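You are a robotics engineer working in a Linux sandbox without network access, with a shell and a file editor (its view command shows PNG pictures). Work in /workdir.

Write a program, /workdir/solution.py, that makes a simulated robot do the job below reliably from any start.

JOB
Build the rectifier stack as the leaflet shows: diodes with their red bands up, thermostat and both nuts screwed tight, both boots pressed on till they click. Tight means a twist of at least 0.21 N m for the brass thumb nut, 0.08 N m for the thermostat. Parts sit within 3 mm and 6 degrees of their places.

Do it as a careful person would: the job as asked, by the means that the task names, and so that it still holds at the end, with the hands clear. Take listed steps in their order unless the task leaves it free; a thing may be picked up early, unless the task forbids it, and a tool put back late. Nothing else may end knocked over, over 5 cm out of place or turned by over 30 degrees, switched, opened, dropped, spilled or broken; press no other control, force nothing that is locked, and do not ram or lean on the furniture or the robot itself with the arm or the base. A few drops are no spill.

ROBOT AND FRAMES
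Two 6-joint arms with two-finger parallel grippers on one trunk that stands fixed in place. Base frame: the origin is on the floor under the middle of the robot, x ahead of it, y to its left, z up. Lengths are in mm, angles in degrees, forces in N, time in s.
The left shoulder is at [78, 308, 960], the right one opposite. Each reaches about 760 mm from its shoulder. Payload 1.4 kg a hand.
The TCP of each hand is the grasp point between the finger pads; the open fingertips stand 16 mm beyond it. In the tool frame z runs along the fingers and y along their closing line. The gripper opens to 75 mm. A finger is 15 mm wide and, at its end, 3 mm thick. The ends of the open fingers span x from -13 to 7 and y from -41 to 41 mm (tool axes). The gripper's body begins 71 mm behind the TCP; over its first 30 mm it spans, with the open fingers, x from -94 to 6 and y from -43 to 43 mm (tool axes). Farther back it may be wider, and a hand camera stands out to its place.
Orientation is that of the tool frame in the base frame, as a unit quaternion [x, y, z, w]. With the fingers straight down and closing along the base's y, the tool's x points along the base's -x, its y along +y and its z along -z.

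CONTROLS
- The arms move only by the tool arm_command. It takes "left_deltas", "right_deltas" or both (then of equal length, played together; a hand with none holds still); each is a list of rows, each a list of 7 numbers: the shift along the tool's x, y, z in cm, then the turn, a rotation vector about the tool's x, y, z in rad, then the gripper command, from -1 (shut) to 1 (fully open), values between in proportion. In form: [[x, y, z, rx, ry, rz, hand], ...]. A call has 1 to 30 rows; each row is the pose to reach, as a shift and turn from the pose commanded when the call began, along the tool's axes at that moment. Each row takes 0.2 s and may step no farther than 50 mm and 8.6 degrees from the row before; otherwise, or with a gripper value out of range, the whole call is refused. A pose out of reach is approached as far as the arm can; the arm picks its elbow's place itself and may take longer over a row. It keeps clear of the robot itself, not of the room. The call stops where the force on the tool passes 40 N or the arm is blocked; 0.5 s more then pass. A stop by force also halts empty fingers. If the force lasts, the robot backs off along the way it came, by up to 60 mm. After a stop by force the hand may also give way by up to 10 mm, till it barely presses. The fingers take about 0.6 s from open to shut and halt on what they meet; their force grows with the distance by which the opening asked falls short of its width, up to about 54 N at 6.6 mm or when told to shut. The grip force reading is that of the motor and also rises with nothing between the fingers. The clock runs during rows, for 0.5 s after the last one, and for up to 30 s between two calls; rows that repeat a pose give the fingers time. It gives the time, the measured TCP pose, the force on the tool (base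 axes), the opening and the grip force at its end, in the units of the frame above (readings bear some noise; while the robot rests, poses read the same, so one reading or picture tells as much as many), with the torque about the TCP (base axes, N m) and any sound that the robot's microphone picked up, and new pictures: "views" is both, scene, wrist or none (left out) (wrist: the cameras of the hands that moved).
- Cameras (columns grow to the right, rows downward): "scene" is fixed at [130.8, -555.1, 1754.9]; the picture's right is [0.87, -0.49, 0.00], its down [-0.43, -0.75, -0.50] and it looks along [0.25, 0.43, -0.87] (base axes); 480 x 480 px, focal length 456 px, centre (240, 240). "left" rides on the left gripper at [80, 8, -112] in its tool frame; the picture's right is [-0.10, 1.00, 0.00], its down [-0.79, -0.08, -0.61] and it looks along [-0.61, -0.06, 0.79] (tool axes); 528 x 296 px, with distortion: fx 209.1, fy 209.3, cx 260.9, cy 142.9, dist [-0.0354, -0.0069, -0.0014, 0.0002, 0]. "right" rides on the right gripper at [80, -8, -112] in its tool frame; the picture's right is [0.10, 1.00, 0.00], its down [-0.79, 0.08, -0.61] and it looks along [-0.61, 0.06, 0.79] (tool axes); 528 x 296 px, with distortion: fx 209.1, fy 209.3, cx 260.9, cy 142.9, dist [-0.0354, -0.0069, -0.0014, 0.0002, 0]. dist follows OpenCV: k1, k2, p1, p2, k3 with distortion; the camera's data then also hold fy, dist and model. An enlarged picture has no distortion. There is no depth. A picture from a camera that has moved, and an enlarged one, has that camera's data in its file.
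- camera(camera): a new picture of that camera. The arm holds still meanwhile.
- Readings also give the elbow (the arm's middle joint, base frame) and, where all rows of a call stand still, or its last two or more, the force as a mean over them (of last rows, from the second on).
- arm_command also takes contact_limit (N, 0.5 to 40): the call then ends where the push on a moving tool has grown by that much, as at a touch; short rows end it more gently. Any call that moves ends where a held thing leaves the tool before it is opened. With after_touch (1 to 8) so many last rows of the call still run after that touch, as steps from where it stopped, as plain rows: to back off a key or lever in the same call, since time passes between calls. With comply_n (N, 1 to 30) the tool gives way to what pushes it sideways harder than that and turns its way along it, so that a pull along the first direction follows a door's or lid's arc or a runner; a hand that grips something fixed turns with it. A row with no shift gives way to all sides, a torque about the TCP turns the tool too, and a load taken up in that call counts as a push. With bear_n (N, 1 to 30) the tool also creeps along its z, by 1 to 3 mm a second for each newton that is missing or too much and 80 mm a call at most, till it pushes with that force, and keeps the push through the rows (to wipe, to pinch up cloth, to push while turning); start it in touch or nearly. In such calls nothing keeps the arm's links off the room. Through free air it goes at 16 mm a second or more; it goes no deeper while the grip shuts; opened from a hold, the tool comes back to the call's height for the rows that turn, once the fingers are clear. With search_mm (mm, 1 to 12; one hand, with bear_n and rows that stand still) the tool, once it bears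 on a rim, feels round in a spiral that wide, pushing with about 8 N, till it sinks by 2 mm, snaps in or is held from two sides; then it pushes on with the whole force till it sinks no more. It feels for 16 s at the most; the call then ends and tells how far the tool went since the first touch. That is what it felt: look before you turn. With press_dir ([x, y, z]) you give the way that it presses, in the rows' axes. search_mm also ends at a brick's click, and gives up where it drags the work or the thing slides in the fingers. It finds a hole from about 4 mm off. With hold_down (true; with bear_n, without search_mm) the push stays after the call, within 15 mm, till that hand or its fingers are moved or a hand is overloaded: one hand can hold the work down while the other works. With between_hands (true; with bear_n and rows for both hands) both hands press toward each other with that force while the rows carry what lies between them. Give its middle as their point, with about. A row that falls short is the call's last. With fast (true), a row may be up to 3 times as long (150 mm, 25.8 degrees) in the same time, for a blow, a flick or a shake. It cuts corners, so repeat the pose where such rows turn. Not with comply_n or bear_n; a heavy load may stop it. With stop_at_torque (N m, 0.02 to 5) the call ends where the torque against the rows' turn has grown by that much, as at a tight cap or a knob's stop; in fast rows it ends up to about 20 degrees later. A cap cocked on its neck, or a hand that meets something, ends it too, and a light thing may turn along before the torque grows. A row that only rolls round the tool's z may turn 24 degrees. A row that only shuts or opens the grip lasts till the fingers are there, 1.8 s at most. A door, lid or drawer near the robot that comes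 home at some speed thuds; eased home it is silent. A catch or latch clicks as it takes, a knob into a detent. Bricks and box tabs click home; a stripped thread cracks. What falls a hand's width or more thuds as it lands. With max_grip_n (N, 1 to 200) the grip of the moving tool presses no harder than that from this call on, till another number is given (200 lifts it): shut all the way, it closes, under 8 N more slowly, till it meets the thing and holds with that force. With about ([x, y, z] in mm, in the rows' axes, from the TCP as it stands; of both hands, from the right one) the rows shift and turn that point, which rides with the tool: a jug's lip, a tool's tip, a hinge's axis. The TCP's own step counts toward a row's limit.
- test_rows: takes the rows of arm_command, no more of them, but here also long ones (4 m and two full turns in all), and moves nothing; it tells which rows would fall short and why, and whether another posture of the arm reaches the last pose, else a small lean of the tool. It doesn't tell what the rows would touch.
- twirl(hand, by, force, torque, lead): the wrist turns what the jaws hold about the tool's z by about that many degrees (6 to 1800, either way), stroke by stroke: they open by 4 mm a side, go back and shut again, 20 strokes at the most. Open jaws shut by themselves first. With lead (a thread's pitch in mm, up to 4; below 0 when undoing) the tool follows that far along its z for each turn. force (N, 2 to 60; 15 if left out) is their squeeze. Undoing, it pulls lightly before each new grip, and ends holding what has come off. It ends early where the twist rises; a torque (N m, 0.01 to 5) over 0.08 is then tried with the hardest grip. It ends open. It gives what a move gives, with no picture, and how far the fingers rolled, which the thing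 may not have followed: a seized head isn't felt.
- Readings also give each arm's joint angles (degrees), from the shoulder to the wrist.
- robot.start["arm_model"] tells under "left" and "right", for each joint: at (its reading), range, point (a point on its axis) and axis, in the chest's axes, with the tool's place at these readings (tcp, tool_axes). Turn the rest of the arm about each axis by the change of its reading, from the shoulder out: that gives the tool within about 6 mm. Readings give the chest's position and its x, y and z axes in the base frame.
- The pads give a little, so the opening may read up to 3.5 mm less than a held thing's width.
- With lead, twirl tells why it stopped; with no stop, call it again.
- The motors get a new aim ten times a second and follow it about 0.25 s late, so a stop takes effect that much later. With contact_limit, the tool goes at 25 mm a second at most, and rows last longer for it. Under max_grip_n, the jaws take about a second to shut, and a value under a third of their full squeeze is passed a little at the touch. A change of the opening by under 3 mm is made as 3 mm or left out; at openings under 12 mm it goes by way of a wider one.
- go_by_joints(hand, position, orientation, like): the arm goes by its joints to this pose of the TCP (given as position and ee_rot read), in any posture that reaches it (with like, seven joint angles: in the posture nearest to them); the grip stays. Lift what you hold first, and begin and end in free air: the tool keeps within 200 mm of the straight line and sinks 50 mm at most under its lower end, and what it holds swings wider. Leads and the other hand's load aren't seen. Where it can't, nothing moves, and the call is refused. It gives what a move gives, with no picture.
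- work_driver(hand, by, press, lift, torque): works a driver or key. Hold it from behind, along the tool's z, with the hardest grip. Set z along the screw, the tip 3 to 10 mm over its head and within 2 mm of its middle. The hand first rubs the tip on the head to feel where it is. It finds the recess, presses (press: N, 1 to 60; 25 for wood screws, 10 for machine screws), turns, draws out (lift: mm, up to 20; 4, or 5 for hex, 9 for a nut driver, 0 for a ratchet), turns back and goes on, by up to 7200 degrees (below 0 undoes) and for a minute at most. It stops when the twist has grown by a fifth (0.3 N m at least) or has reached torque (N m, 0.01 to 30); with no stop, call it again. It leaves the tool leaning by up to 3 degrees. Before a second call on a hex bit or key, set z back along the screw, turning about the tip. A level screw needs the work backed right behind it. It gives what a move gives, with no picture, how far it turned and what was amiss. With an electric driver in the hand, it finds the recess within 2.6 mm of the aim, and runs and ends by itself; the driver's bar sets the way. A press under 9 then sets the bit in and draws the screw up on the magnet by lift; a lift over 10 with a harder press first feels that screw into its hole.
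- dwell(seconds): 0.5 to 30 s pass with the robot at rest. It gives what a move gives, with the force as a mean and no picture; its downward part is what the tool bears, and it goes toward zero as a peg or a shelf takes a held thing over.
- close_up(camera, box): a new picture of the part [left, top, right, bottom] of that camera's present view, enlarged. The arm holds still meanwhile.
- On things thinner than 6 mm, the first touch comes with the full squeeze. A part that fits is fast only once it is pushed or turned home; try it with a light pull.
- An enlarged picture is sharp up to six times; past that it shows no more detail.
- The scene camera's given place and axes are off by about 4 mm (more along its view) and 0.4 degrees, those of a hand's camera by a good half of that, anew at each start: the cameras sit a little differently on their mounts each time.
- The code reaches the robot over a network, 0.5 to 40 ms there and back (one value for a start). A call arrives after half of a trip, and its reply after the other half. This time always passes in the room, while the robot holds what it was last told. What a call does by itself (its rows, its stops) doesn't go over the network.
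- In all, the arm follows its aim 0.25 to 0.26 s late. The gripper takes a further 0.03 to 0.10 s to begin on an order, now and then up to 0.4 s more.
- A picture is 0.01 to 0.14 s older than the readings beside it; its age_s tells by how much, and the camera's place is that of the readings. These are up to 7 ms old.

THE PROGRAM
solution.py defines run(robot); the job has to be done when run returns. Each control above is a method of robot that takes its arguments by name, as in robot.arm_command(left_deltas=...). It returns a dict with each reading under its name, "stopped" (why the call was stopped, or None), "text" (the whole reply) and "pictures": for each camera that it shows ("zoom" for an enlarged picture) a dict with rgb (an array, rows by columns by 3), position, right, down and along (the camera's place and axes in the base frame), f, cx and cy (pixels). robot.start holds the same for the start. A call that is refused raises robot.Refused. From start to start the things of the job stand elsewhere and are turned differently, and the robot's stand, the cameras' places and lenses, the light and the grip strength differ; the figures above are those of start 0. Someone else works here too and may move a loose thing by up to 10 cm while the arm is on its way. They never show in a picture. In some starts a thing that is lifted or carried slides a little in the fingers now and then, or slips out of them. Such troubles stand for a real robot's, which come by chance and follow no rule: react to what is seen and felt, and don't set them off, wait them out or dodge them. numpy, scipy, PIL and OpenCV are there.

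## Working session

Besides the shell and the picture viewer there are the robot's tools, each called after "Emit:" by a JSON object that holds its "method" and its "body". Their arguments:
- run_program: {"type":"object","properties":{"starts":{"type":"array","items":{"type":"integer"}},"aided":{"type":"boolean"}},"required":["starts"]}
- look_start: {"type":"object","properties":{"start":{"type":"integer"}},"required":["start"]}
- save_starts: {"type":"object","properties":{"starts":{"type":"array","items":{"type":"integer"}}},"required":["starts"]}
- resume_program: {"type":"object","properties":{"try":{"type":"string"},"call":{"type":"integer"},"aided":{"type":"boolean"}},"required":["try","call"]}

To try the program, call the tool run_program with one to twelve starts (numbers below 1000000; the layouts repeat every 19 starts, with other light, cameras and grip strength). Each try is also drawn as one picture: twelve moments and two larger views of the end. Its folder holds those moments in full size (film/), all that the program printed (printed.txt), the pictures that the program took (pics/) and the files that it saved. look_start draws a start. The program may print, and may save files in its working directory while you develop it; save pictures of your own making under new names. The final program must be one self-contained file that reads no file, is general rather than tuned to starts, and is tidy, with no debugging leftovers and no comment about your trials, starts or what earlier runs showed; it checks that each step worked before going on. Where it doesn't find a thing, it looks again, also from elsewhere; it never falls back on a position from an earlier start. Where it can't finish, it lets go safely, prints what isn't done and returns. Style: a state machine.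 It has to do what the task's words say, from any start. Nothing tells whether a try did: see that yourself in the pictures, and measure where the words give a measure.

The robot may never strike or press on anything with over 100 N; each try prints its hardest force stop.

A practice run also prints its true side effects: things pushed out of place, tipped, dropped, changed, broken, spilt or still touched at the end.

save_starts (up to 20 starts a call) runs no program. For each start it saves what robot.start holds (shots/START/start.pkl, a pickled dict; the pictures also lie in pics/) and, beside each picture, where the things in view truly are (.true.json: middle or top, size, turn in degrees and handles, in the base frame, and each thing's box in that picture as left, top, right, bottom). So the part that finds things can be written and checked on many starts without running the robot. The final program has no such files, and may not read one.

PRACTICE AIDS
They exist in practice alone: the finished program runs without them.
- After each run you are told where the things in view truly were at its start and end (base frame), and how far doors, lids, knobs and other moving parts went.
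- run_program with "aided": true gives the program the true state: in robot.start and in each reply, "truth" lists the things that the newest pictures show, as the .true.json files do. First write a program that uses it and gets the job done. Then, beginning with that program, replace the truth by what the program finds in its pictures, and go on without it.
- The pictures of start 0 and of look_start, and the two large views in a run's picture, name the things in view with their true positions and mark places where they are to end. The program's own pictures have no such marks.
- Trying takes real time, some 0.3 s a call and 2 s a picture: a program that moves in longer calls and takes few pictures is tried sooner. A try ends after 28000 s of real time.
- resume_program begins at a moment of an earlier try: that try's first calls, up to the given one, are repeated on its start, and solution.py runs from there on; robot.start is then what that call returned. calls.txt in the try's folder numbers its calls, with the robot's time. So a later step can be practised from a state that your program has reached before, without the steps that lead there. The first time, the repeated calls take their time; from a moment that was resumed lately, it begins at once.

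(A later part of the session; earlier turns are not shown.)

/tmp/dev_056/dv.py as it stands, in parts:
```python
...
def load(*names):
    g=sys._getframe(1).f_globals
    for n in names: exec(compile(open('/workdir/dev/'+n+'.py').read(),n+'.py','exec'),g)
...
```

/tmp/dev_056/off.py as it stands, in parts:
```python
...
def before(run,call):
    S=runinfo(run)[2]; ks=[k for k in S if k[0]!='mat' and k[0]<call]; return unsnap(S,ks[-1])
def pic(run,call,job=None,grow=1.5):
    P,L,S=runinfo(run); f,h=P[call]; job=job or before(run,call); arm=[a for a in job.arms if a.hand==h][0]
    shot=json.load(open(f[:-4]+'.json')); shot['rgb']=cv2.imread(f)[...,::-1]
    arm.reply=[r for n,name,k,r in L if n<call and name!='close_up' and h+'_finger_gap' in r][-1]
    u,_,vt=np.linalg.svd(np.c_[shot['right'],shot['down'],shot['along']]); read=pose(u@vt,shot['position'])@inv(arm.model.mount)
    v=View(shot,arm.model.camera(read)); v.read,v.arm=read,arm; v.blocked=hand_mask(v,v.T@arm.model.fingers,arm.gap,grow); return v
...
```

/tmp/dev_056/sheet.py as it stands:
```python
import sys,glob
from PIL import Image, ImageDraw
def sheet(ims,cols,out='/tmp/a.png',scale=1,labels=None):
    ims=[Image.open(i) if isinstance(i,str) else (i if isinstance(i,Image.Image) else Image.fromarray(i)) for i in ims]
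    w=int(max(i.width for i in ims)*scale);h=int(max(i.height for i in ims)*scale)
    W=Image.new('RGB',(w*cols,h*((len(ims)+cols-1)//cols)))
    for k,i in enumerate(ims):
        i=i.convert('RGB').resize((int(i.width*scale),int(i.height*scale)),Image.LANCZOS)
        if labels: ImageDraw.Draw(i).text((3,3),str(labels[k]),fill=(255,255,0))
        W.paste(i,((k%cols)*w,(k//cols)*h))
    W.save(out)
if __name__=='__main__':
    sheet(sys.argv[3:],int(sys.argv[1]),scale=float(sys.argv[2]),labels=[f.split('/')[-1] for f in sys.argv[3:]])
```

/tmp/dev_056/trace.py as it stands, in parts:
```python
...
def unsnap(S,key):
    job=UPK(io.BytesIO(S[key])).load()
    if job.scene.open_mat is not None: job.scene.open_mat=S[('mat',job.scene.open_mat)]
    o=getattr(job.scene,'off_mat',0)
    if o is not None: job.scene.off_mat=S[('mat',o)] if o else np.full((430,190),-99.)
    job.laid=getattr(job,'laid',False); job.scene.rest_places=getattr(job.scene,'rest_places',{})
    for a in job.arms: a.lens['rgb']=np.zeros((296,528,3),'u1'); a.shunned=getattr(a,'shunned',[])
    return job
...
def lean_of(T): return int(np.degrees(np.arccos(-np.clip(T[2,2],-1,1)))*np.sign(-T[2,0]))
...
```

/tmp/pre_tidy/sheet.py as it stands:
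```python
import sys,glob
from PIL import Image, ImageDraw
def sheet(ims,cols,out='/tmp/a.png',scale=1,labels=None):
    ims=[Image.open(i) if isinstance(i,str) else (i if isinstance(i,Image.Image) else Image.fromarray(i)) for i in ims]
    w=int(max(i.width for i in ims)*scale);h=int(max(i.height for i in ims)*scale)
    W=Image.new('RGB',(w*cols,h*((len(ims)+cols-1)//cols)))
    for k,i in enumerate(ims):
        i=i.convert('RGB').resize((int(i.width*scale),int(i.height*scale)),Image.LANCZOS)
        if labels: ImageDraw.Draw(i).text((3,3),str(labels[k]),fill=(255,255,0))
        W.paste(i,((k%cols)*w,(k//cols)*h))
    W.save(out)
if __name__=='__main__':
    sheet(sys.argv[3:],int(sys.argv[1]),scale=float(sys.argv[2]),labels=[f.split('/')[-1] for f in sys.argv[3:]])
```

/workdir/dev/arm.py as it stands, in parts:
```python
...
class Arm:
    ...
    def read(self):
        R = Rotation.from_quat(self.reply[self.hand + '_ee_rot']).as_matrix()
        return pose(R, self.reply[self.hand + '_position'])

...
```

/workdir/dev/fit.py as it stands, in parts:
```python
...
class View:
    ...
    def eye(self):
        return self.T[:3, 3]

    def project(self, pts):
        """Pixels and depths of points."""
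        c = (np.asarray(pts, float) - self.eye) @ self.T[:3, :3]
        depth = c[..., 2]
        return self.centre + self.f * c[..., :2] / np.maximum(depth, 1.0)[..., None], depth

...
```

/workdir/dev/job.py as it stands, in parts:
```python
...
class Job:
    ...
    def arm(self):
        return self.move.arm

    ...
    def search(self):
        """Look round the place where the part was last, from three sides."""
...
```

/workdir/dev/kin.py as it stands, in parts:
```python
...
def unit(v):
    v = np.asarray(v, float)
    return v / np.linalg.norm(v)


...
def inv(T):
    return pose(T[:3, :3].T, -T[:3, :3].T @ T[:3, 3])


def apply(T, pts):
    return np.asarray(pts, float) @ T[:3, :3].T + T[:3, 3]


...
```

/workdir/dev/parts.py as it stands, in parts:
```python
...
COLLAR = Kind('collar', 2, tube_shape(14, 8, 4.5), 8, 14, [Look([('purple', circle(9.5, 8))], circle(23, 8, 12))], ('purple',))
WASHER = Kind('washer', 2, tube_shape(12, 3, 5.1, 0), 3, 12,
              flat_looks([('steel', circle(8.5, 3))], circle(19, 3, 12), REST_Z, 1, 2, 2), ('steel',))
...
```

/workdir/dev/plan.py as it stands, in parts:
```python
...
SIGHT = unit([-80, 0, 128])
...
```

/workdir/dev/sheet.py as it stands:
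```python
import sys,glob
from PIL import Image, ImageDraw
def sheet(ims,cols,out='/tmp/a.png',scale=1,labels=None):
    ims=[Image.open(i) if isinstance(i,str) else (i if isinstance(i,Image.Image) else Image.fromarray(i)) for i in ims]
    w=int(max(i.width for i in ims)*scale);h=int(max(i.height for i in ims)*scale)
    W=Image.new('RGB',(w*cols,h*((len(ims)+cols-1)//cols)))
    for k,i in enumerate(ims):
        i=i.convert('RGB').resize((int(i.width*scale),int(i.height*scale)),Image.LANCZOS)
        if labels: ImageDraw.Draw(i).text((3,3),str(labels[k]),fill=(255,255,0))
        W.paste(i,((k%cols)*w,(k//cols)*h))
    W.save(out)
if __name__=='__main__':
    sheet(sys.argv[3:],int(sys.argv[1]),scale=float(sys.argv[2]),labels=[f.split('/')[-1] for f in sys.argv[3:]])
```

View /tmp/a.png

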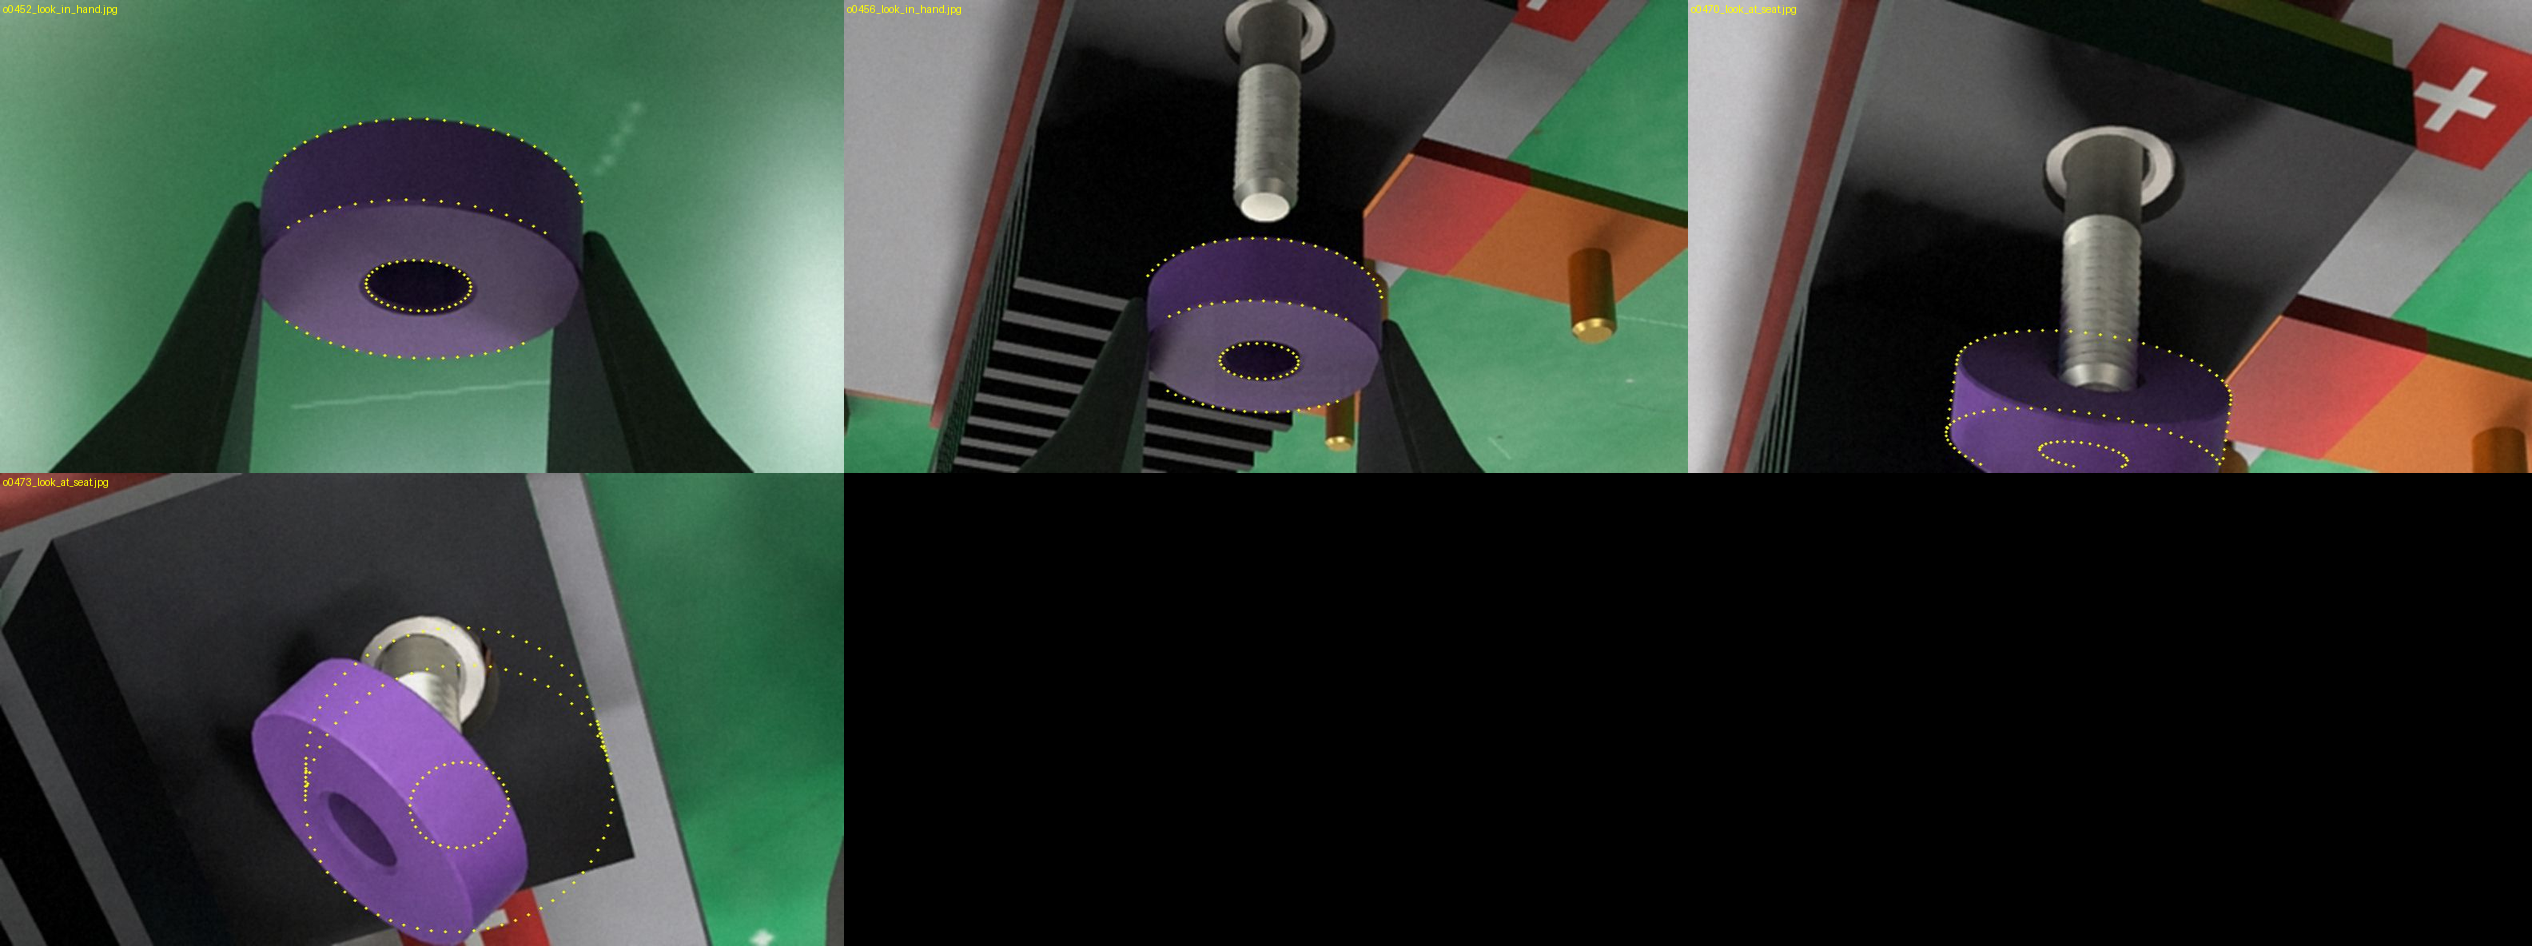

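```bash
cd /workdir/dev && sed -n 168,337p fit.py; grep -n "COLLAR\|WASHER\b" parts.py; grep -n -A22 "^def settled\|^def rested\|^def locate_part" find.py parts.py | cut -d- -f3- | cut -c1-140
```

```text
                maps.append(np.uint8(255 * np.where(self.blocked, 0.15, g / (g + 30)) + 0.5))
            self.edges = np.array(maps)
        return self.edges * np.float32(1 / 255)


# -------------------------------------------------- fitting shapes to pictures


def hidden(eye, pts, others):
    """Which points lie behind one of the other shapes, given as (shape, pose)."""
    behind = np.zeros(len(pts), bool)
    for shape, T in others:
        back = inv(T)
        behind |= shape.hides(apply(back, eye), apply(back, pts), 1.0)
    return behind


def visible_edges(view, shape, T, others=(), spacing=5.0):
    """Edge points of a shape at pose T that the view shows, with their pixels and normals."""
    shape = shape[view] if isinstance(shape, dict) else shape
    eye = apply(inv(T), view.eye)
    step = spacing * max(np.linalg.norm(eye), 100.0) / view.f
    pts, dirs = shape.outline(eye, step)
    pts, dirs = apply(T, pts), dirs @ T[:3, :3].T
    ok = np.flatnonzero(view.shows(pts) & ~hidden(view.eye, pts, others))
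    px = view.project(pts[ok])[0]
    distinct = np.sort(np.unique(np.round(px / 2) @ (1, 1000), return_index=True)[1])
    pts, dirs, px = pts[ok[distinct]], dirs[ok[distinct]], px[distinct]
    along = view.project(pts + 0.1 * dirs)[0] - px
    along /= np.linalg.norm(along, axis=1, keepdims=True) + 1e-9
    return pts, px, np.c_[along[:, 1], -along[:, 0]]


def find_edges(view, px, normal, reach):
    """Offset along each normal to the best colour step, and how clear that step is."""
    s = np.arange(-reach - 1.5, reach + 1.51, 0.5)
    line = px[:, None] + s[None, :, None] * normal[:, None]
    along = np.c_[-normal[:, 1], normal[:, 0]][:, None]
    profile = sum(view.sample(line + k * along) for k in (-1.6, 0, 1.6)) / 3
    slope = np.linalg.norm(profile[:, 4:] - profile[:, :-4], axis=2) / 2
    level = np.sqrt(profile[:, 2:-2].mean(2) / 160 + 0.2)
    s = s[2:-2]
    peak = np.zeros_like(slope, bool)
    peak[:, 1:-1] = (slope[:, 1:-1] >= slope[:, :-2]) & (slope[:, 1:-1] > slope[:, 2:])
    g = (slope / level) ** 2
    clear = g / (g + 40)
    merit = np.where(peak, clear * g ** 0.1 * np.exp(-0.8 * (s / reach) ** 2), 0)
    k = np.clip(merit.argmax(1), 1, len(s) - 2)
    rows = np.arange(len(px))
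    a, b, c = slope[rows, k - 1], slope[rows, k], slope[rows, k + 1]
    nudge = np.clip(0.25 * (a - c) / np.minimum(a - 2 * b + c, -1e-6), -0.25, 0.25)
    return s[k] + nudge, np.where(merit.max(1) > 0, clear[rows, k], 0)


def twist(T, move, pivot):
    """T after a shift move[:3] and a turn move[3:] about the pivot, both in base axes."""
    R = rot(move[3:])
    return pose(R, pivot + move[:3] - R @ pivot) @ T


class Fit:
    """A fitted pose, the share of edge points that agree with it, and its spread."""

    def __init__(self, T, share=0.0, count=0, cov=None, pivot=None, cost=0.0):
        self.T, self.share, self.count, self.cov, self.pivot, self.cost = T, share, count, cov, pivot, cost

    @property
    def merit(self):
        return self.share - 0.006 * self.cost


def refine(views, shape, guess, sigma, pivot, others=(), start=None, reaches=(5, 3.5, 2.5, 2, 2)):
    """Robust least-squares fit of a shape's edges; sigma holds the doubt in the guess (mm, degrees)."""
    prior = np.diag(1 / (np.asarray(sigma, float) * np.repeat([1, np.pi / 180], 3)) ** 2)
    move = np.zeros(6) if start is None else start.copy()
    for reach in reaches:
        T = twist(guess, move, pivot)
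        rows, offsets, clears = [], [], []
        for view in views:
            pts, px, normal = visible_edges(view, shape, T, others)
            if len(pts) < 3:
                continue
            offset, clear = find_edges(view, px, normal, reach)
            depth = view.project(pts)[1]
            across = np.c_[normal, -(normal * (px - view.centre)).sum(1) / view.f] * (view.f / depth)[:, None]
            across = across @ view.T[:3, :3].T
            rows.append(np.c_[across, np.cross(pts - pivot - move[:3], across)])
            offsets.append(offset)
            clears.append(clear)
        if sum(map(len, rows)) < 10:
            return Fit(T)
        J, offset, clear = np.vstack(rows), np.concatenate(offsets), np.concatenate(clears)
        step = np.zeros(6)
        for scale in (reach / 2, reach / 3, reach / 4, reach / 5):
            w = clear / (1 + ((offset - J @ step) / scale) ** 2) ** 2 / 0.6 ** 2
            H = J.T @ (w[:, None] * J) + prior
            step = np.linalg.solve(H, J.T @ (w * offset) - prior @ move)
        move += step
    agree = clear * np.exp(-0.5 * ((offset - J @ step) / 0.7) ** 2)
    return Fit(twist(guess, move, pivot), agree.mean(), len(agree), np.linalg.inv(H), pivot,
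               min(move @ prior @ move, 60.0))


def edge_sample(view, shape, T, others, count):
    """Some of the edge points that show: their places, their pixels, and the edge map for each."""
    pts, px, normal = visible_edges(view, shape, T, others)
    keep = np.linspace(0, len(pts) - 1, min(len(pts), count)).astype(int)
    return pts[keep], px[keep], (np.arctan2(normal[keep, 1], normal[keep, 0]) * 12 / np.pi).round().astype(int) % 12


def best_shifts(view, shape, T, others, reach, count):
    """The shifts in the picture (pixels) at which the shape's edges match best."""
    pts, px, bins = edge_sample(view, shape, T, others, 260)
    if len(pts) < 10:
        return [], None
    maps = [np.pad(m, reach, constant_values=0.1) for m in view.edge_maps()]
    total = np.zeros((2 * reach + 1,) * 2, np.float32)
    for (u, v), k in zip(px.round().astype(int), bins):
        total += maps[k][v:v + 2 * reach + 1, u:u + 2 * reach + 1]
    total /= len(pts)
    tops = np.argwhere(total >= cv2.dilate(total, np.ones((7, 7), np.uint8)))
    tops = tops[np.argsort(-total[tops[:, 0], tops[:, 1]])[:count]]
    return [(total[v, u], np.array([u, v]) - reach) for v, u in tops], pts.mean(0)


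def best_moves(view, shape, guess, sigma, pivot, others, count):
    """The shifts and turns at which the shape's edges match best, bred from random ones on ever sharper maps."""
    pts, _, bins = edge_sample(view, shape, guess, others, 140)
    if len(pts) < 10:
        return []
    scale, rng = np.asarray(sigma, float) * np.repeat([1, np.pi / 180], 3), np.random.default_rng(0)
    elite = np.zeros((60, 6))
    for spread, blur in ((1, 7), (0.45, 5), (0.3, 3), (0.2, 3), (0.12, 1), (0.06, 1)):
        draws = np.r_[elite, np.repeat(elite, 30, 0) + spread * rng.normal(size=(1800, 6))]
        maps = np.array([cv2.GaussianBlur(cv2.dilate(m, np.ones((blur, blur))), (0, 0), blur / 2.3) for m in view.edge_maps()])
        maps = np.pad(maps, ((0, 0), (1, 1), (1, 1)), constant_values=0.15)
        moves = draws * scale
        px = view.project(apply_all(pose(rot(moves[:, 3:]), pivot + moves[:, :3]), pts - pivot))[0].round().astype(int) + 1
        score = maps[bins, px[..., 1].clip(0, view.height + 1), px[..., 0].clip(0, view.width + 1)].mean(1)
        elite = draws[np.argsort(0.004 * (draws ** 2).sum(1) - score)[:60]]
    unlike = np.tril(np.linalg.norm(elite[:, None] - elite, axis=2) < 0.5, -1).sum(1) == 0
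    return list(elite[unlike][:count] * scale)


def locate(views, shape, guess, sigma, pivot=None, others=(), reach=25, turns=(0,), tries=3, bred=0, trust=None):
    """Search `reach` pixels around the guess, at each of the turns about the vertical, and by `bred` free moves; then refine.

    `trust` gives a weight from 0 to 1 for each pose found.
    """
    view = views[0]
    pivot = guess[:3, 3] if pivot is None else pivot
    doubt = np.diag((np.asarray(sigma, float) * np.repeat([1, np.pi / 180], 3)) ** 2)
    starts = []
    for turn in np.radians(turns):
        base = np.r_[np.cross(turn * UP, pivot - guess[:3, 3]), turn * UP]
        shifts, middle = best_shifts(view, shape, twist(guess, base, pivot), others, int(reach), tries)
        for score, shift in shifts:
            at = view.project(middle)[0]
            basis = np.r_[np.eye(3), np.cross(np.eye(3), middle - pivot)]
            J = ((view.project(middle + 0.01 * basis)[0] - at) / 0.01).T
            starts.append((score, base + doubt @ J.T @ np.linalg.solve(J @ doubt @ J.T + 0.01 * np.eye(2), shift)))
    starts = [s for _, s in sorted(starts, key=lambda s: -s[0])[:tries]] + [np.zeros(6)]
    fits = [refine(views, shape, guess, sigma, pivot, others, s, (8, 6, 4, 3, 2.5, 2, 2)) for s in starts]
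    if bred:
        starts = best_moves(view, shape, guess, sigma, pivot, others, bred)
        fits += [refine(views, shape, guess, sigma, pivot, others, s) for s in starts]
    for fit in fits if trust else ():
        fit.share *= trust(fit.T)
    return max(fits, key=lambda f: f.merit)
162:COLLAR = Kind('collar', 2, tube_shape(14, 8, 4.5), 8, 14, [Look([('purple', circle(9.5, 8))], circle(23, 8, 12))], ('purple',))
163:WASHER = Kind('washer', 2, tube_shape(12, 3, 5.1, 0), 3, 12,
174:LOOSE_KINDS = (LOWER_BAR, UPPER_BAR, LOCATOR, COOLER, DIODE, COLLAR, NUT, THERMOSTAT, BLUE_BOOT, RED_BOOT, WASHER, SLEEVE)
find.py:155:def settled(kind, T):
    """The same pose with a round part's spin taken out."""
    if kind.radius is None:
        return T
    axis = T[:3, 2]
    x = np.array([1.0, 0, 0]) if abs(axis[2]) > 0.7 else -UP
    x = unit(x - axis * (x @ axis))
    return pose(np.c_[x, np.cross(axis, x), axis], T[:3, 3])


find.py:165:def rested(kind, T, eye):
    """A fitted pose put onto what the part lies on, and how far above that the camera has it.

    A picture tells least of a small part's distance, so a steep line of sight takes up most of the difference.
    """
    low = Thing(kind, T).corners[:, 2].min() - TABLE_Z
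    rise = min((low - floor for floor in (0, PLATE_Z) + (REST_Z,) * (kind is WASHER)), key=abs)
    if low > 0 and (abs(rise) > 5 or kind.radius is None):
        return settled(kind, T), 0.0
    ray = unit(T[:3, 3] - eye)
    slide = -rise * ray[2] * ray * bool(kind.radius)
    return settled(kind, shifted(T, slide - (rise + slide[2]) * UP)), rise + slide[2]


def colour_score(views, look, T, others=()):
    """How well the views show the look's colours on a part at pose T."""
    frame = T @ inv(look.rest)

    def share(colour, marks):
        pts, values = apply(frame, marks), [0.4]
        for view in views:
            ok = view.shows(pts) & ~hidden(view.eye, pts, others)
            values += list(view.sample(view.project(pts)[0], colour_map(view, colour))[ok])

find.py:215:def locate_part(views, kind, guess, sigma, pivot=None, others=(), reach=25, **options):
    """Like locate, with the part's tints. As one fin looks like the next, the heat sink is also tried whole fins farther."""
    trust = partial(tint_weight, views, kind, others)
    fit = locate(views, kind.shape, guess, sigma, pivot, others, reach, trust=trust, **options)
    if kind is not COOLER or fit.share < 0.3 or sigma[0] < 1:
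        return fit

    def worth(f):
        black = sum((colour_map(view, 'black') - 0.5)[covered(view, kind.shape, f.T) & ~view.blocked].sum() for view in views)
        return (f.share - 0.4) * f.count + black / 5

    guesses = [fit.T @ pose(None, (k * FIN_PITCH, 0, 0)) for k in range(-2, 3)]
    return max((refine(views, kind.shape, T, (1,) * 6, fit.pivot, others, reaches=(2, 2)) for T in guesses), key=worth)


def best_views(views, pts, others, count):
    """The views that show the points largest and from above."""
    def worth(view):
        ray = pts.mean(0) - view.eye
        seen = (view.shows(pts) & ~hidden(view.eye, pts, others)).mean()
        return seen ** 2 * view.f / np.linalg.norm(ray) * np.sqrt(max(-unit(ray)[2], 0))

    ranked = sorted(((worth(view), k) for k, view in enumerate(views)), reverse=True)
```

```bash
cd /workdir/dev && cat taps.py; cat off.py; cat trace.py
```

```text
exec(open('/workdir/dev/off.py').read())
import collections
T=collections.defaultdict(list)
for d in sorted(sum((glob.glob('/workdir/runs/'+g) for g in sys.argv[1:]),[])):
    run=os.path.basename(d)
    if not os.path.exists(d+'/snaps.pkl'): continue
    S=pickle.load(open(d+'/snaps.pkl','rb')); keys=[k for k in S if k[0]!='mat']
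    hov=[int(l.split()[1]) for l in open(d+'/trace.txt') if l.startswith('   .') and l.split()[3] in('insert','wiggle')]
    cur=None
    for i,k in enumerate(keys):
        if k[1]=='ALIGN' and keys[i-1][1]=='CARRY':
            job=unsnap(S,k); cur=[job.part.kind.name,lean_of(job.arm.tool),k[0]]
        elif cur and k[1] not in('ALIGN','INSERT','LOWER'):
            T[cur[0]].append((cur[1],sum(cur[2]<h<=k[0] for h in hov),k[1][0],run[9:])); cur=None
for n,v in T.items():
    base=min(x[1] for x in v); print(n,len(v),'base',base,'| fine leans',dict(sorted(collections.Counter(10*round(x[0]/10) for x in v if x[1]<=base+1 and x[2]=='V').items())),'| slow',*['%d:%d%s(%s)'%(x[0],x[1],x[2].strip('V'),x[3]) for x in sorted(v) if x[1]>base+1 or x[2]!='V'])
# offline helpers: job=get('026_start5',335,'INSPECT')
import sys; sys.path.insert(0,"/workdir/dev"); from dv import *
os.chdir('/tmp'); sys.path.insert(0,'/workdir/dev')
exec(compile(''.join(open('/workdir/dev/%s.py'%n).read() for n in 'kin fit parts hand arm calviews find plan job trace'.split()),'sol','exec'),globals())
ROBOT=None
def get(run,call,state): return unsnap(pickle.load(open('/workdir/runs/%s/snaps.pkl'%run,'rb')),(call,state))
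_C={}
def runinfo(run):
    if run not in _C:
        d='/workdir/runs/'+run; L=pickle.load(open(d+'/log.pkl','rb')); fs=sorted(glob.glob(d+'/pics/*_zoom.png'),key=lambda f:int(os.path.basename(f).split('_')[0]))
        cs=[(n,k['camera']) for n,name,k,r in L if name=='close_up']; fs=fs[-len(cs):]
        _C[run]=(dict((n,(f,h)) for (n,h),f in zip(cs,fs)),L,pickle.load(open(d+'/snaps.pkl','rb')))
    return _C[run]
def before(run,call):
    S=runinfo(run)[2]; ks=[k for k in S if k[0]!='mat' and k[0]<call]; return unsnap(S,ks[-1])
def pic(run,call,job=None,grow=1.5):
    P,L,S=runinfo(run); f,h=P[call]; job=job or before(run,call); arm=[a for a in job.arms if a.hand==h][0]
    shot=json.load(open(f[:-4]+'.json')); shot['rgb']=cv2.imread(f)[...,::-1]
    arm.reply=[r for n,name,k,r in L if n<call and name!='close_up' and h+'_finger_gap' in r][-1]
    u,_,vt=np.linalg.svd(np.c_[shot['right'],shot['down'],shot['along']]); read=pose(u@vt,shot['position'])@inv(arm.model.mount)
    v=View(shot,arm.model.camera(read)); v.read,v.arm=read,arm; v.blocked=hand_mask(v,v.T@arm.model.fingers,arm.gap,grow); return v
def show(items,cols=2,scale=.62):
    fs=[]
    for i,(v,shape,T,*o) in enumerate(items): overlay([v],shape,T,o[0] if o else (),'/tmp/s%d.jpg'%i); fs.append('/tmp/s%d.jpg'%i)
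    os.system('python3 /workdir/dev/sheet.py %d %f %s'%(cols,scale,' '.join(fs)))

import pickle, time, io, os, sys, traceback
G=globals(); OUT=open('trace.txt','w'); SNAPS={}; CALLS=[0]
def fmt(v):
    if isinstance(v,(np.ndarray,list,tuple)): return '['+' '.join(fmt(x) for x in v)+']'
    if isinstance(v,(float,np.floating)): return ('%.2f' if abs(v)<1 else '%.1f')%v
    return str(v)
def TR(*x): OUT.write(' '.join(map(fmt,x))+'\n'); OUT.flush()
def extra(r):
    t=r['text']
    if 'chest axes' not in t: return ''
    m=' SHORT'+t[t.index('out of reach')+44:].split('\n')[0][:110] if 'out of reach' in t else ''
    t=t[t.index('chest axes'):]; return m+'|'.join(l for l in t[t.index(']]')+2:].split('\n') if l and not l.startswith('stops so far'))[:200]
class Logged:
    def __init__(s,r): s._r=r; s.start=r.start; s.Refused=r.Refused; s.log=[]
    def __getattr__(s,n):
        f=getattr(s._r,n)
        def g(**k):
            try: r=f(**k)
            except s.Refused as e: TR('   REFUSED',n,str(e)[:200]); raise
            CALLS[0]+=1; s.log.append((CALLS[0],n,k,{a:b for a,b in r.items() if a!='pictures'})); return r
        return g
NAMED={id(v):k for k,v in list(G.items()) if isinstance(v,(Kind,Grip)) or isinstance(v,type) and v.__module__==Kind.__module__}
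for _k,_gs in GRIPS.items():
    for _i,_g in enumerate(_gs): NAMED[id(_g)]='GRIPS[%s][%d]'%(NAMED[id(_k)],_i)
class PK(pickle.Pickler):
    def persistent_id(s,o): return 'ROBOT' if isinstance(o,Logged) else NAMED.get(id(o))
class UPK(pickle.Unpickler):
    def persistent_load(s,n): return eval(n,G)
def snap(job):
    b=io.BytesIO(); v,job.views=job.views,[]; m=job.scene.open_mat
    if m is not None: job.scene.open_mat=SNAPS.setdefault(('mat',id(m)),m) is m and id(m)
    o=job.scene.off_mat
    if o is not None: job.scene.off_mat=SNAPS.setdefault(('mat',id(o)),o) is o and id(o)
    keep=[(a,a.reply,a.lens) for a in job.arms]
    for a in job.arms: a.reply={k:x for k,x in a.reply.items() if k!='pictures'}; a.lens=dict(a.lens,rgb=None)
    PK(b).dump(job); job.views=v; job.scene.open_mat=m; job.scene.off_mat=o
    for a,r,l in keep: a.reply,a.lens=r,l
    return b.getvalue()
def unsnap(S,key):
    job=UPK(io.BytesIO(S[key])).load()
    if job.scene.open_mat is not None: job.scene.open_mat=S[('mat',job.scene.open_mat)]
    o=getattr(job.scene,'off_mat',0)
    if o is not None: job.scene.off_mat=S[('mat',o)] if o else np.full((430,190),-99.)
    job.laid=getattr(job,'laid',False); job.scene.rest_places=getattr(job.scene,'rest_places',{})
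    for a in job.arms: a.lens['rgb']=np.zeros((296,528,3),'u1'); a.shunned=getattr(a,'shunned',[])
    return job
def short(T): return T[:3,3].round().astype(int).tolist()
def lean_of(T): return int(np.degrees(np.arccos(-np.clip(T[2,2],-1,1)))*np.sign(-T[2,0]))
_step=Job.step
def step(job,state):
    SNAPS[(CALLS[0],state.name)]=snap(job); t=time.process_time()
    TR(CALLS[0],state.name,job.part.kind.name if job.part and state.name not in('SURVEY','CHOOSE_PART','TOW','SITE_BASE') else '')
    REST_AT=state is State.PUT_BACK and ([[short(r.T),[round(v) for v in apart(r.T,job.place)]] for r in job.scene.of(BAR_REST)].__repr__())
    nxt=_step(job,state); m=job.move
    if REST_AT: TR('   rest',REST_AT)
    if state in (State.PLAN,State.PUT_BACK) and nxt is State.INSPECT: TR('   move',m.purpose,m.arm.hand,'lean',lean_of(m.tool),'w',m.grip.width,'cost',m.cost,'from',short(job.part.T),'r',int(reaches(job.part.middle)[m.arm.hand=='right']),'lying'*bool(job.part.lying),'to',short(m.target))
    if state is State.SURVEY: TR('   found',' '.join('%s%s%.2f'%(t.kind.name.replace(' ','')[:6],short(t.T)[:2],t.quality) for t in job.scene.things).replace(', ',','),'MISSING',[k.name for k in LOOSE_KINDS if len(job.scene.of(k))<k.count])
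    if state is State.SITE_BASE: TR('   base',short(job.scene.base.T),np.degrees(np.arctan2(*job.scene.base.T[1::-1,0])),job.pull)
    if state is State.SEARCH and job.part: TR('   at',short(job.part.T),'lying'*bool(job.part.lying),job.part.quality)
    if nxt in(State.RECOVER,State.FINISH) and job.steps: TR('   TROUBLE',job.trouble)
    if time.process_time()-t>8: TR('   cpu',time.process_time()-t)
    return nxt
Job.step=step
_seat=Job.look_at_seat
def look_at_seat(job,arm):
    r=_seat(job,arm); f=r[0]; goal=job.goal
    TR('   CHECK',f.merit,f.count,(inv(goal)@f.T)[:3,3],r[1]-job.rise,np.degrees(np.arccos(min(f.T[2,2],1))),'' if r[1]<job.rise+3 and r[2]<3.5 else 'NOT'); return r
Job.look_at_seat=look_at_seat
_play=Arm.play
def play(a,commands,openings=None,**o):
    st=_play(a,commands,openings,**o); fr=sys._getframe(1); chain=[]
    while fr and fr.f_code.co_name!='step': chain.append(fr.f_code.co_name); fr=fr.f_back
    e=extra(a.reply)
    if e or not {'swing','follow_route'}&set(chain):
        TR('   .',CALLS[0],a.hand[0],[c for c in chain if c not in('run','line','play','sink')][0],'z',a.tool[2,3],'lag',a.read()[:3,3]-commands[-1][:3,3],np.degrees(rotvec(a.read()[:3,:3]@commands[-1][:3,:3].T)).round(1).tolist(),'F',np.round(a.reply[a.hand+'_force']).astype(int),'tq',a.torque[2],'gap',a.gap,e)
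    return st
Arm.play=play
_anchor=Arm.anchor
def anchor(a):
    d=a.adrift; c=a.commanded; _anchor(a)
    if d: TR('   . anchor',CALLS[0],'was',a.commanded[:3,3]-c[:3,3],'now',a.read()[:3,3]-a.commanded[:3,3],extra(a.reply))
Arm.anchor=anchor
_locate=locate
def overlay(views,shape,T,others,name):
    ims=[]
    for v in views[:2]:
        k=2; im=cv2.resize(v.rgb,None,fx=k,fy=k,interpolation=cv2.INTER_CUBIC)
        for u,w in (visible_edges(v,shape,T,others)[1]+.5)*k-.5: cv2.circle(im,(int(u*16),int(w*16)),20,(255,255,0),-1,cv2.LINE_AA,4)
        ims.append(im)
    cv2.imwrite(name,np.hstack(ims)[...,::-1],[cv2.IMWRITE_JPEG_QUALITY,80])
def locate(views,shape,guess,sigma,pivot=None,others=(),*a,**k):
    f=_locate(views,shape,guess,sigma,pivot,others,*a,**k); fr=sys._getframe(1); who=fr.f_code.co_name
    while who in('<genexpr>','locate_part'): fr=fr.f_back; who=fr.f_code.co_name
    if who not in('<listcomp>','fit_thing','find_base'):
        p=guess[:3,3] if pivot is None else pivot
        key=(CALLS[0],who); best=BEST.get(key,-9); BEST[key]=max(best,f.merit)
        if f.merit>best:
            TR('   ~',CALLS[0],who,'%.2f/%.2f n%d'%(f.merit,f.share,f.count),'d',apply(f.T@inv(guess),p)-p,'r',np.degrees(rotvec(f.T[:3,:3]@guess[:3,:3].T)))
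            if who!='calibrate': overlay(views,shape,f.T,others,'o%04d_%s.jpg'%key)
    return f
BEST={}
def run(robot):
    global ROBOT
    ROBOT=robot=Logged(robot); t0=time.process_time()
    try:
        if RESUME:
            S=pickle.load(open('/workdir/runs/%s/snaps.pkl'%RESUME[0],'rb')); job=unsnap(S,RESUME[1:]); CALLS[0]=RESUME[1]
            for a in job.arms:
                old=a.read(); a.reply=robot.start if a.hand+'_position' in robot.start else a.reply
                TR('resume',a.hand,*apart(old,a.read()))
            if 'experiment' in G: experiment(job)
            else: job.run(State[RESUME[2]])
        else: Job(robot).run()
    except Exception: TR(traceback.format_exc()); print(traceback.format_exc()[-600:])
    finally:
        pickle.dump(SNAPS,open('snaps.pkl','wb')); pickle.dump(robot.log,open('log.pkl','wb')); TR('END',CALLS[0],'cpu',time.process_time()-t0)
```

```bash
cd /workdir/dev && cat > /tmp/hs.py <<'E'
exec(open('/workdir/dev/off.py').read())
import re
rows=[]
for d in sorted(sum((glob.glob('/workdir/runs/'+g) for g in ('049*','05[0-2]*','05[67]*')),[])):
    run=os.path.basename(d)
    if not os.path.exists(d+'/snaps.pkl'): continue
    S=pickle.load(open(d+'/snaps.pkl','rb')); keys=[k for k in S if k[0]!='mat']
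    L=open(d+'/trace.txt').read().split('\n')
    for i,k in enumerate(keys):
        if k[1]=='CARRY' and keys[i+1][1]=='ALIGN':
            try: j0=unsnap(S,k)
            except Exception: continue
            if j0.part.kind not in (COLLAR,WASHER): continue
            j1=unsnap(S,keys[i+1]); n=i+1
            while keys[n][1] in('ALIGN',): n+=1
            j2=unsnap(S,keys[n]); m=n
            while keys[m][1] in('ALIGN','INSERT','LOWER'): m+=1
            a,b=k[0],keys[m][0]
            ls=[l for l in L if l.startswith('   . ') and l.split()[1].isdigit() and a<int(l.split()[1])<=b]
            taps=sum(l.split()[3]=='hover' for l in ls)
            def fz(l): return int(re.search(r'F \[(.*?)\]',l).group(1).split()[2])
            def lag(l): return float(re.search(r'lag \[(.*?)\]',l).group(1).split()[2])
            low=[l for l in ls if l.split()[3]=='lower']; ins=[l for l in ls if l.split()[3]=='insert'][-1:]
            h0,h1,h2=j0.arm.hold,j1.arm.hold,j2.arm.hold
            s=unit(h0[:3,3]-(inv(j0.arm.model.fingers)@np.eye(4))[:3,3]) if 0 else SIGHT
            rows.append((j0.part.kind.name,run[9:],lean_of(j1.arm.tool),(h1[:3,3]-h0[:3,3])@s,(h2[:3,3]-h0[:3,3])@s,taps,[fz(l) for l in ins+low],[lag(l) for l in ins+low],a))
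pickle.dump(rows,open('/tmp/hs.pkl','wb'))
for name in('collar','washer'):
    R=[r for r in rows if r[0]==name]; d1=np.array([r[3] for r in R]); d2=np.array([r[4] for r in R]); t=np.array([r[5] for r in R])
    print(name,len(R),'carry depth %.1f+-%.1f align %.1f+-%.1f diff sd %.1f'%(d1.mean(),d1.std(),d2.mean(),d2.std(),(d2-d1).std()),'taps',np.bincount(t))
    for r in R:
        if r[5]>1 or abs(r[4]-d2.mean())>2.5 or max(r[6],default=0)>9: print('  ',r[1],r[8],'lean',r[2],'d %.1f %.1f'%r[3:5],'taps',r[5],'F',r[6],'lag',r[7])
E
python3 /tmp/hs.py 2>&1 | tail -70
```

```text
collar 77 carry depth 1.1+-1.3 align 1.1+-1.6 diff sd 1.4 taps [ 0 67  1  3  0  2  1  0  0  0  0  0  0  0  0  0  0  0  0  0  3]
   191 462 lean 14 d 2.7 3.0 taps 5 F [1, 0, -1, 2] lag [0.67, 0.83, 1.2, 0.48]
   196 654 lean 9 d -3.8 -3.7 taps 1 F [0, 1, 1, 0] lag [0.8, 2.3, 0.7, 0.61]
   103 512 lean 29 d 2.6 -1.8 taps 20 F [8] lag [6.3]
   103 563 lean 36 d -0.5 5.1 taps 2 F [0, 1, 1, 1] lag [0.5, 1.0, 1.5, 1.6]
   200 500 lean 19 d 2.4 2.6 taps 3 F [1, 1, 1, 1] lag [0.63, -1.5, 0.66, 1.5]
   203 533 lean 31 d -2.3 -2.0 taps 20 F [3] lag [4.2]
   203 584 lean 40 d 2.6 3.4 taps 20 F [4] lag [3.8]
   203 709 lean 14 d 3.5 3.9 taps 1 F [0, 1, 0] lag [0.79, 1.2, 1.1]
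   241 737 lean 14 d 1.8 2.4 taps 6 F [0, 1, 1, 1] lag [0.61, 0.26, 1.6, 1.2]
   242 558 lean 29 d 2.3 2.7 taps 3 F [0, 0, 1] lag [1.1, 0.45, 2.0]
   305 456 lean 14 d 1.8 2.4 taps 5 F [0, 1, 1, 1] lag [1.5, 0.47, 1.0, 1.1]
   306 447 lean 14 d -0.7 -1.8 taps 1 F [1, 0, 1, 0] lag [0.91, 0.74, 0.96, 0.37]
   309 451 lean 29 d 0.4 -4.5 taps 3 F [13, 15, 21] lag [1.9, 2.8, 3.5]
washer 71 carry depth 1.4+-1.2 align 1.7+-1.5 diff sd 0.5 taps [ 0 62  7  0  0  0  2]
   193 580 lean 31 d 1.4 0.8 taps 1 F [0, 2, 11] lag [0.66, 0.64, 3.7]
   195 483 lean 15 d 0.5 0.8 taps 2 F [1, 2, 11] lag [1.3, 0.98, 2.5]
   196 726 lean 20 d 1.6 2.2 taps 6 F [1, 0] lag [1.2, 1.1]
   205 540 lean 28 d 1.3 2.2 taps 1 F [1, 1, 11] lag [0.83, 1.4, 4.7]
   123 578 lean 20 d 2.9 3.8 taps 6 F [0, 1, 2] lag [0.94, 0.49, 0.84]
   151 592 lean 10 d -0.8 -1.0 taps 1 F [1, 1, 5] lag [0.69, 1.1, 3.1]
   196 710 lean 26 d 1.6 2.6 taps 2 F [1, 0, 1] lag [1.7, 1.7, 2.2]
   200 526 lean 25 d 1.8 2.1 taps 2 F [0, 1, 3] lag [-0.65, 1.3, 2.1]
   207 541 lean 15 d 0.4 -0.1 taps 1 F [0, 1, 12] lag [0.24, 0.56, 3.6]
   215 777 lean 24 d -4.7 -5.2 taps 1 F [0, 3, 10] lag [0.54, 2.0, 5.8]
   228 618 lean 21 d 1.2 2.0 taps 1 F [0, 0, 10] lag [1.1, 0.48, 4.1]
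   234 705 lean 16 d 1.1 0.8 taps 2 F [0, 1, 2] lag [0.5, 0.75, 2.0]
   239 667 lean 15 d 2.8 3.4 taps 2 F [0, 0, 2] lag [1.7, 0.51, 2.0]
   241 771 lean 21 d 3.3 4.7 taps 1 F [0, 0, 1] lag [0.49, 0.54, 1.2]
   246 648 lean 10 d -0.5 -1.0 taps 1 F [1, 1, 7] lag [0.5, 1.1, 3.2]
   300 640 lean 29 d 1.5 1.6 taps 2 F [0, 1, 4] lag [1.2, 0.47, 1.9]
   302 551 lean 15 d 1.6 1.4 taps 1 F [1, 13] lag [-0.02, 2.9]
   303 630 lean 10 d -0.3 -1.1 taps 1 F [1, 1, 11] lag [1.3, 1.9, 5.0]
   304 632 lean 25 d 0.8 1.2 taps 1 F [0, 1, 11] lag [1.4, 1.3, 5.1]
   305 513 lean 21 d 0.9 1.2 taps 2 F [2, 1, 4] lag [1.5, 1.7, 2.0]
   306 530 lean 29 d -0.0 0.7 taps 1 F [1, 5, 12] lag [1.3, 2.5, 6.2]
   307 620 lean 23 d -1.3 -1.3 taps 1 F [1, 1, 12] lag [0.66, 0.61, 3.8]
```

```bash
cd /workdir/dev && grep -n -A12 "^def tube_shape" parts.py; sed -n 1,118p fit.py | grep -n -A45 "def outline" | cut -d- -f2- | cut -c1-140; grep -n -A22 "^def hand_mask" hand.py | cut -d- -f2- | cut -c1-140; cat dimfit.py | head -50
cat > /tmp/v.py <<'E'
exec(open('/workdir/dev/off.py').read())
ims=[]
for run,call in (('057_start309',452),('057_start309',456),('057_start305',457),('056_start242',559)):
    v=pic(run,call); im=v.rgb.copy(); im[v.blocked]=(im[v.blocked]*.6+np.array([90,0,0])).astype('u1')
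    j=before(run,call+1); c=v.project(apply(v.T@v.arm.model.fingers@j.arm.hold,[0,0,4]))[0].astype(int)
    im=np.pad(im,((200,200),(200,200),(0,0)))[c[1]+200-90:c[1]+200+90,c[0]+200-120:c[0]+200+120]
    ims.append(cv2.resize((255*(im/255.)**.7).astype('u1'),None,fx=3,fy=3,interpolation=cv2.INTER_CUBIC))
cv2.imwrite('/tmp/a.png',np.vstack([np.hstack(ims[:2]),np.hstack(ims[2:])])[...,::-1])
E
python3 /tmp/v.py
```

```text
62:def tube_shape(radius, height, bore, bevel=0.25):
63-    return Shape().drum(0, 0, radius, bevel, height - bevel).ring(0, 0, height - bevel, bore).ring(0, 0, bevel, bore)
64-
65-
66-def diode_shape():
67-    return Shape().drum(0, 0, 21, 1.2, 19).ring(0, 0, 20, 16.3)
68-
69-
70-def nut_shape():
71-    return Shape().drum(0, 0, 14.35, 4.2, 13.8).drum(0, 0, 9, 0, 4.2, rims=(0,)).ring(0, 0, 13.8, 4.35).ring(0, 0, 0, 4.35)
72-
73-
74-def boot_shape():
44:    def outline(self, eye, step):
        """Points and directions of the edges that an eye at `eye` could see."""
        lines = list(self.lines)
        for x, y, r, z0, z1 in self.cones:
            dx, dy = eye[0] - x, eye[1] - y
            dist = np.hypot(dx, dy)
            if dist > 1.05 * r:
                for side in (-1, 1):
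                    a = np.arctan2(dy, dx) + side * np.arccos(r / dist)
                    u, v = x + r * np.cos(a), y + r * np.sin(a)
                    lines.append(((u, v, z0), (u, v, z1)))
        pts, dirs = [], []
        for a, b in lines:
            a, d = np.asarray(a, float), np.subtract(b, a)
            length = np.linalg.norm(d)
            n = int(np.clip(length / step, 2, 40))
            pts.append(a + np.outer((np.arange(n) + 0.5) / n, d))
            dirs.append(np.tile(d / length, (n, 1)))
        for x, y, z, r in self.rings:
            n = int(np.clip(2 * np.pi * r / step, 12, 64))
            a = np.arange(n) * 2 * np.pi / n
            pts.append(np.c_[x + r * np.cos(a), y + r * np.sin(a), np.full(n, z)])
            dirs.append(np.c_[-np.sin(a), np.cos(a), np.zeros(n)])
        pts, dirs = np.vstack(pts), np.vstack(dirs)
        seen = ~self.hides(eye, pts, -0.25)
        return pts[seen], dirs[seen]

    def hides(self, eye, pts, grow=0.0):
        """Which of the points lie behind one of the solids, each grown by `grow`."""
        d = pts - eye
        d = np.where(np.abs(d) < 1e-9, 1e-9, d)
        behind = np.zeros(len(pts), bool)
        for box in self.boxes:
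            t0 = (np.array(box[:3]) - grow - eye) / d
            t1 = (np.array(box[3:]) + grow - eye) / d
            near, far = np.minimum(t0, t1).max(1), np.maximum(t0, t1).min(1)
            behind |= (near < far) & (near < 1) & (far > 0)
        flat = d[:, 0] ** 2 + d[:, 1] ** 2
        for x, y, r, z0, z1 in self.drums:
            ex, ey = eye[0] - x, eye[1] - y
            mid = -(ex * d[:, 0] + ey * d[:, 1]) / flat
            gap = mid ** 2 - (ex * ex + ey * ey - (r + grow) ** 2) / flat
            half = np.sqrt(np.maximum(gap, 0))
            t0, t1 = (z0 - grow - eye[2]) / d[:, 2], (z1 + grow - eye[2]) / d[:, 2]
            near = np.maximum(mid - half, np.minimum(t0, t1))
            far = np.minimum(mid + half, np.maximum(t0, t1))
55:def hand_mask(view, tool, gap, grow):
    """The pixels that the gripper hides; `tool` is its pose in the view's frame."""
    mask = np.zeros((view.height, view.width), np.uint8)
    for hull in hand_hulls(gap):
        px = view.project(apply(tool, hull))[0]
        cv2.fillConvexPoly(mask, cv2.convexHull(np.clip(px, -4000, 4000).round().astype(np.int32)), 1)
    k = 2 * int(np.ceil(grow * view.f / 140)) + 1
    return cv2.dilate(mask, cv2.getStructuringElement(cv2.MORPH_ELLIPSE, (k, k))) > 0


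# ----------------------------------------------------------------- calibration


class ArmModel:
    """Where the camera and the fingers truly are for a pose that the motors read.

    The unknowns are six joint offsets, the sag of four joints under their load,
    the pose of the arm's foot and the pose of the camera on its mount.
    """

    USUAL = np.r_[np.zeros(6), 0.04, 0.05, 0.35, 0.8, 0, 0, 0, 0, -0.9, 0, np.zeros(6)]
    DOUBT = np.r_[0.8, 0.8, 0.8, 2.2, 2, 2.2, 0.05, 0.2, 0.4, 0.3, 5, 4, 4, 0.5, 0.7, 0.5, 2.5, 2.5, 3, 0.25, 0.25, 0.25]
    MASSES = np.array([0.0, 1.4, 1.0, 0.47, 0.4, 0.9])
def dimfit(name,fn,p,inst,sigma,iters=4):
    p=np.array(p,float)
    for it in range(iters):
        Js=[];os_=[];sh=[]; shape=fn(p); H=0;g=0
        for v,T,oth in inst:
            piv=apply(T,[0,0,5]); f=locate([v],shape,T,sigma,piv,oth,reach=int(4*v.f/np.linalg.norm(piv-v.eye))+3); sh.append(f.share)
            if f.share<.3: continue
            pts,px,n=visible_edges(v,shape,f.T,oth); off,cl=find_edges(v,px,n,2.5); J=[]
            for k in range(len(p)):
                q=p.copy();q[k]+=1e-5; px2=visible_edges(v,fn(q),f.T,oth)[1]
                J.append(((px2-px)*n).sum(1)/1e-5 if len(px2)==len(px) and np.abs(px2-px).max()<.01 else np.zeros(len(px)))
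            for k in range(6):
                m=np.zeros(6);m[k]=1e-5; J.append(((v.project(apply(twist(np.eye(4),m,piv),pts))[0]-px)*n).sum(1)/1e-5)
            J=np.array(J).T; w=cl/(1+(off/.8)**2)**2/.4**2; N=len(p)
            Hh=J.T@(w[:,None]*J); gg=J.T@(w*off); Pr=np.diag(1/(np.array(sigma)*np.repeat([1,np.pi/180],3))**2); Hh[N:,N:]+=Pr
            m=np.r_[apply(f.T@inv(T),piv)-piv,rotvec(f.T[:3,:3]@T[:3,:3].T)]; gg[N:]-=Pr@m
            S=Hh[:N,N:]@np.linalg.inv(Hh[N:,N:]); H=H+Hh[:N,:N]-S@Hh[N:,:N]; g=g+gg[:N]-S@gg[N:]
        p=p+np.linalg.solve(H+np.eye(len(p)),g)
    print(name,len(inst),p,'+-',np.sqrt(np.diag(np.linalg.inv(H+1e-3*np.eye(len(p))))).round(2),'share',np.median(sh).round(2)); return p
def S(): return Shape()
def barf(x):
    def f(p):
        L,Wd,t,hr,tw,tl,b0,b1,py,pr,pz=p
        e=[(-L,-Wd),(x-tw,-Wd),(x-tw,-tl),(x+tw,-tl),(x+tw,-Wd),(L,-Wd),(L,Wd),(-L,Wd)]
        s=S().block(-L,L,-Wd,Wd,4-t,4).ring(-97.5,0,4,hr).ring(97.5,0,4,hr).slab(e,4-t,4).block(x-tw,x+tw,-tl,-Wd,4-t,4)
        s.lines+=[((x-tw,y,4),(x+tw,y,4)) for y in (-b0,-b1)]
        return s.drum(x,-py,pr,4,pz)
    return f
def coolf(p):
    L,Wd,t,hr,fx,h=p
    s=S().block(-L,L,-Wd,Wd,0,t).ring(-97.5,0,t,hr).ring(97.5,0,t,hr).slab(rect(-L,L,-Wd,Wd),0,t).block(-fx,fx,-Wd,Wd,t,h)
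    s.lines+=[((x,y,t),(x,y,h)) for x in (-fx,fx) for y in (-Wd,Wd)]+[((x,-Wd,z),(x,Wd,z)) for x in (-fx,fx) for z in (t,h)]
    return s
def locf(p):
    L,Wd,t,hr,br,pit=p
    s=S().block(-L,L,-Wd,Wd,6-t,6).ring(-97.5,0,6,hr).ring(97.5,0,6,hr).slab(rect(-L,L,-Wd,Wd),6-t,6)
    for k in(-1,0,1): s.ring(k*pit,0,6,br)
    return s
tube=lambda p:tube_shape(*p)
DIM={'thermostat':(lambda p:S().drum(0,0,p[0],p[1],p[2]).drum(0,0,p[3],p[4],p[1],rims=(0,)).ring(0,0,p[4],p[5]),[11,8,19,9,-1.5,2.5]),
'diode':(lambda p:S().drum(0,0,p[0],p[1],p[2]).drum(0,0,p[3],p[2],20,rims=(1,)).ring(0,0,20,p[4]),[21,2,18,20,15.7]),
'sleeve':(tube,[7,36,4.3]),'collar':(tube,[14,8,4.4]),'washer':(tube,[12,3,5]),'nut':(tube,[14.5,14,4.3]),
'boot':(lambda p:S().drum(0,0,p[0],0,p[1]).drum(0,0,p[2],p[1],p[3],rims=(1,)).ring(0,0,0,p[4]),[9.5,19.5,7,23,4.4]),
'lower bar':(barf(-57),[113,27,4,7.75,15,100,36,61,85,4,20]),'upper bar':(barf(57),[113,27,4,7.75,15,100,36,61,85,4,20]),
'upper heat sink':(coolf,[113,27,8,7.3,69,36]),'locator':(locf,[113,27,6,7.75,21.75,53])}
```

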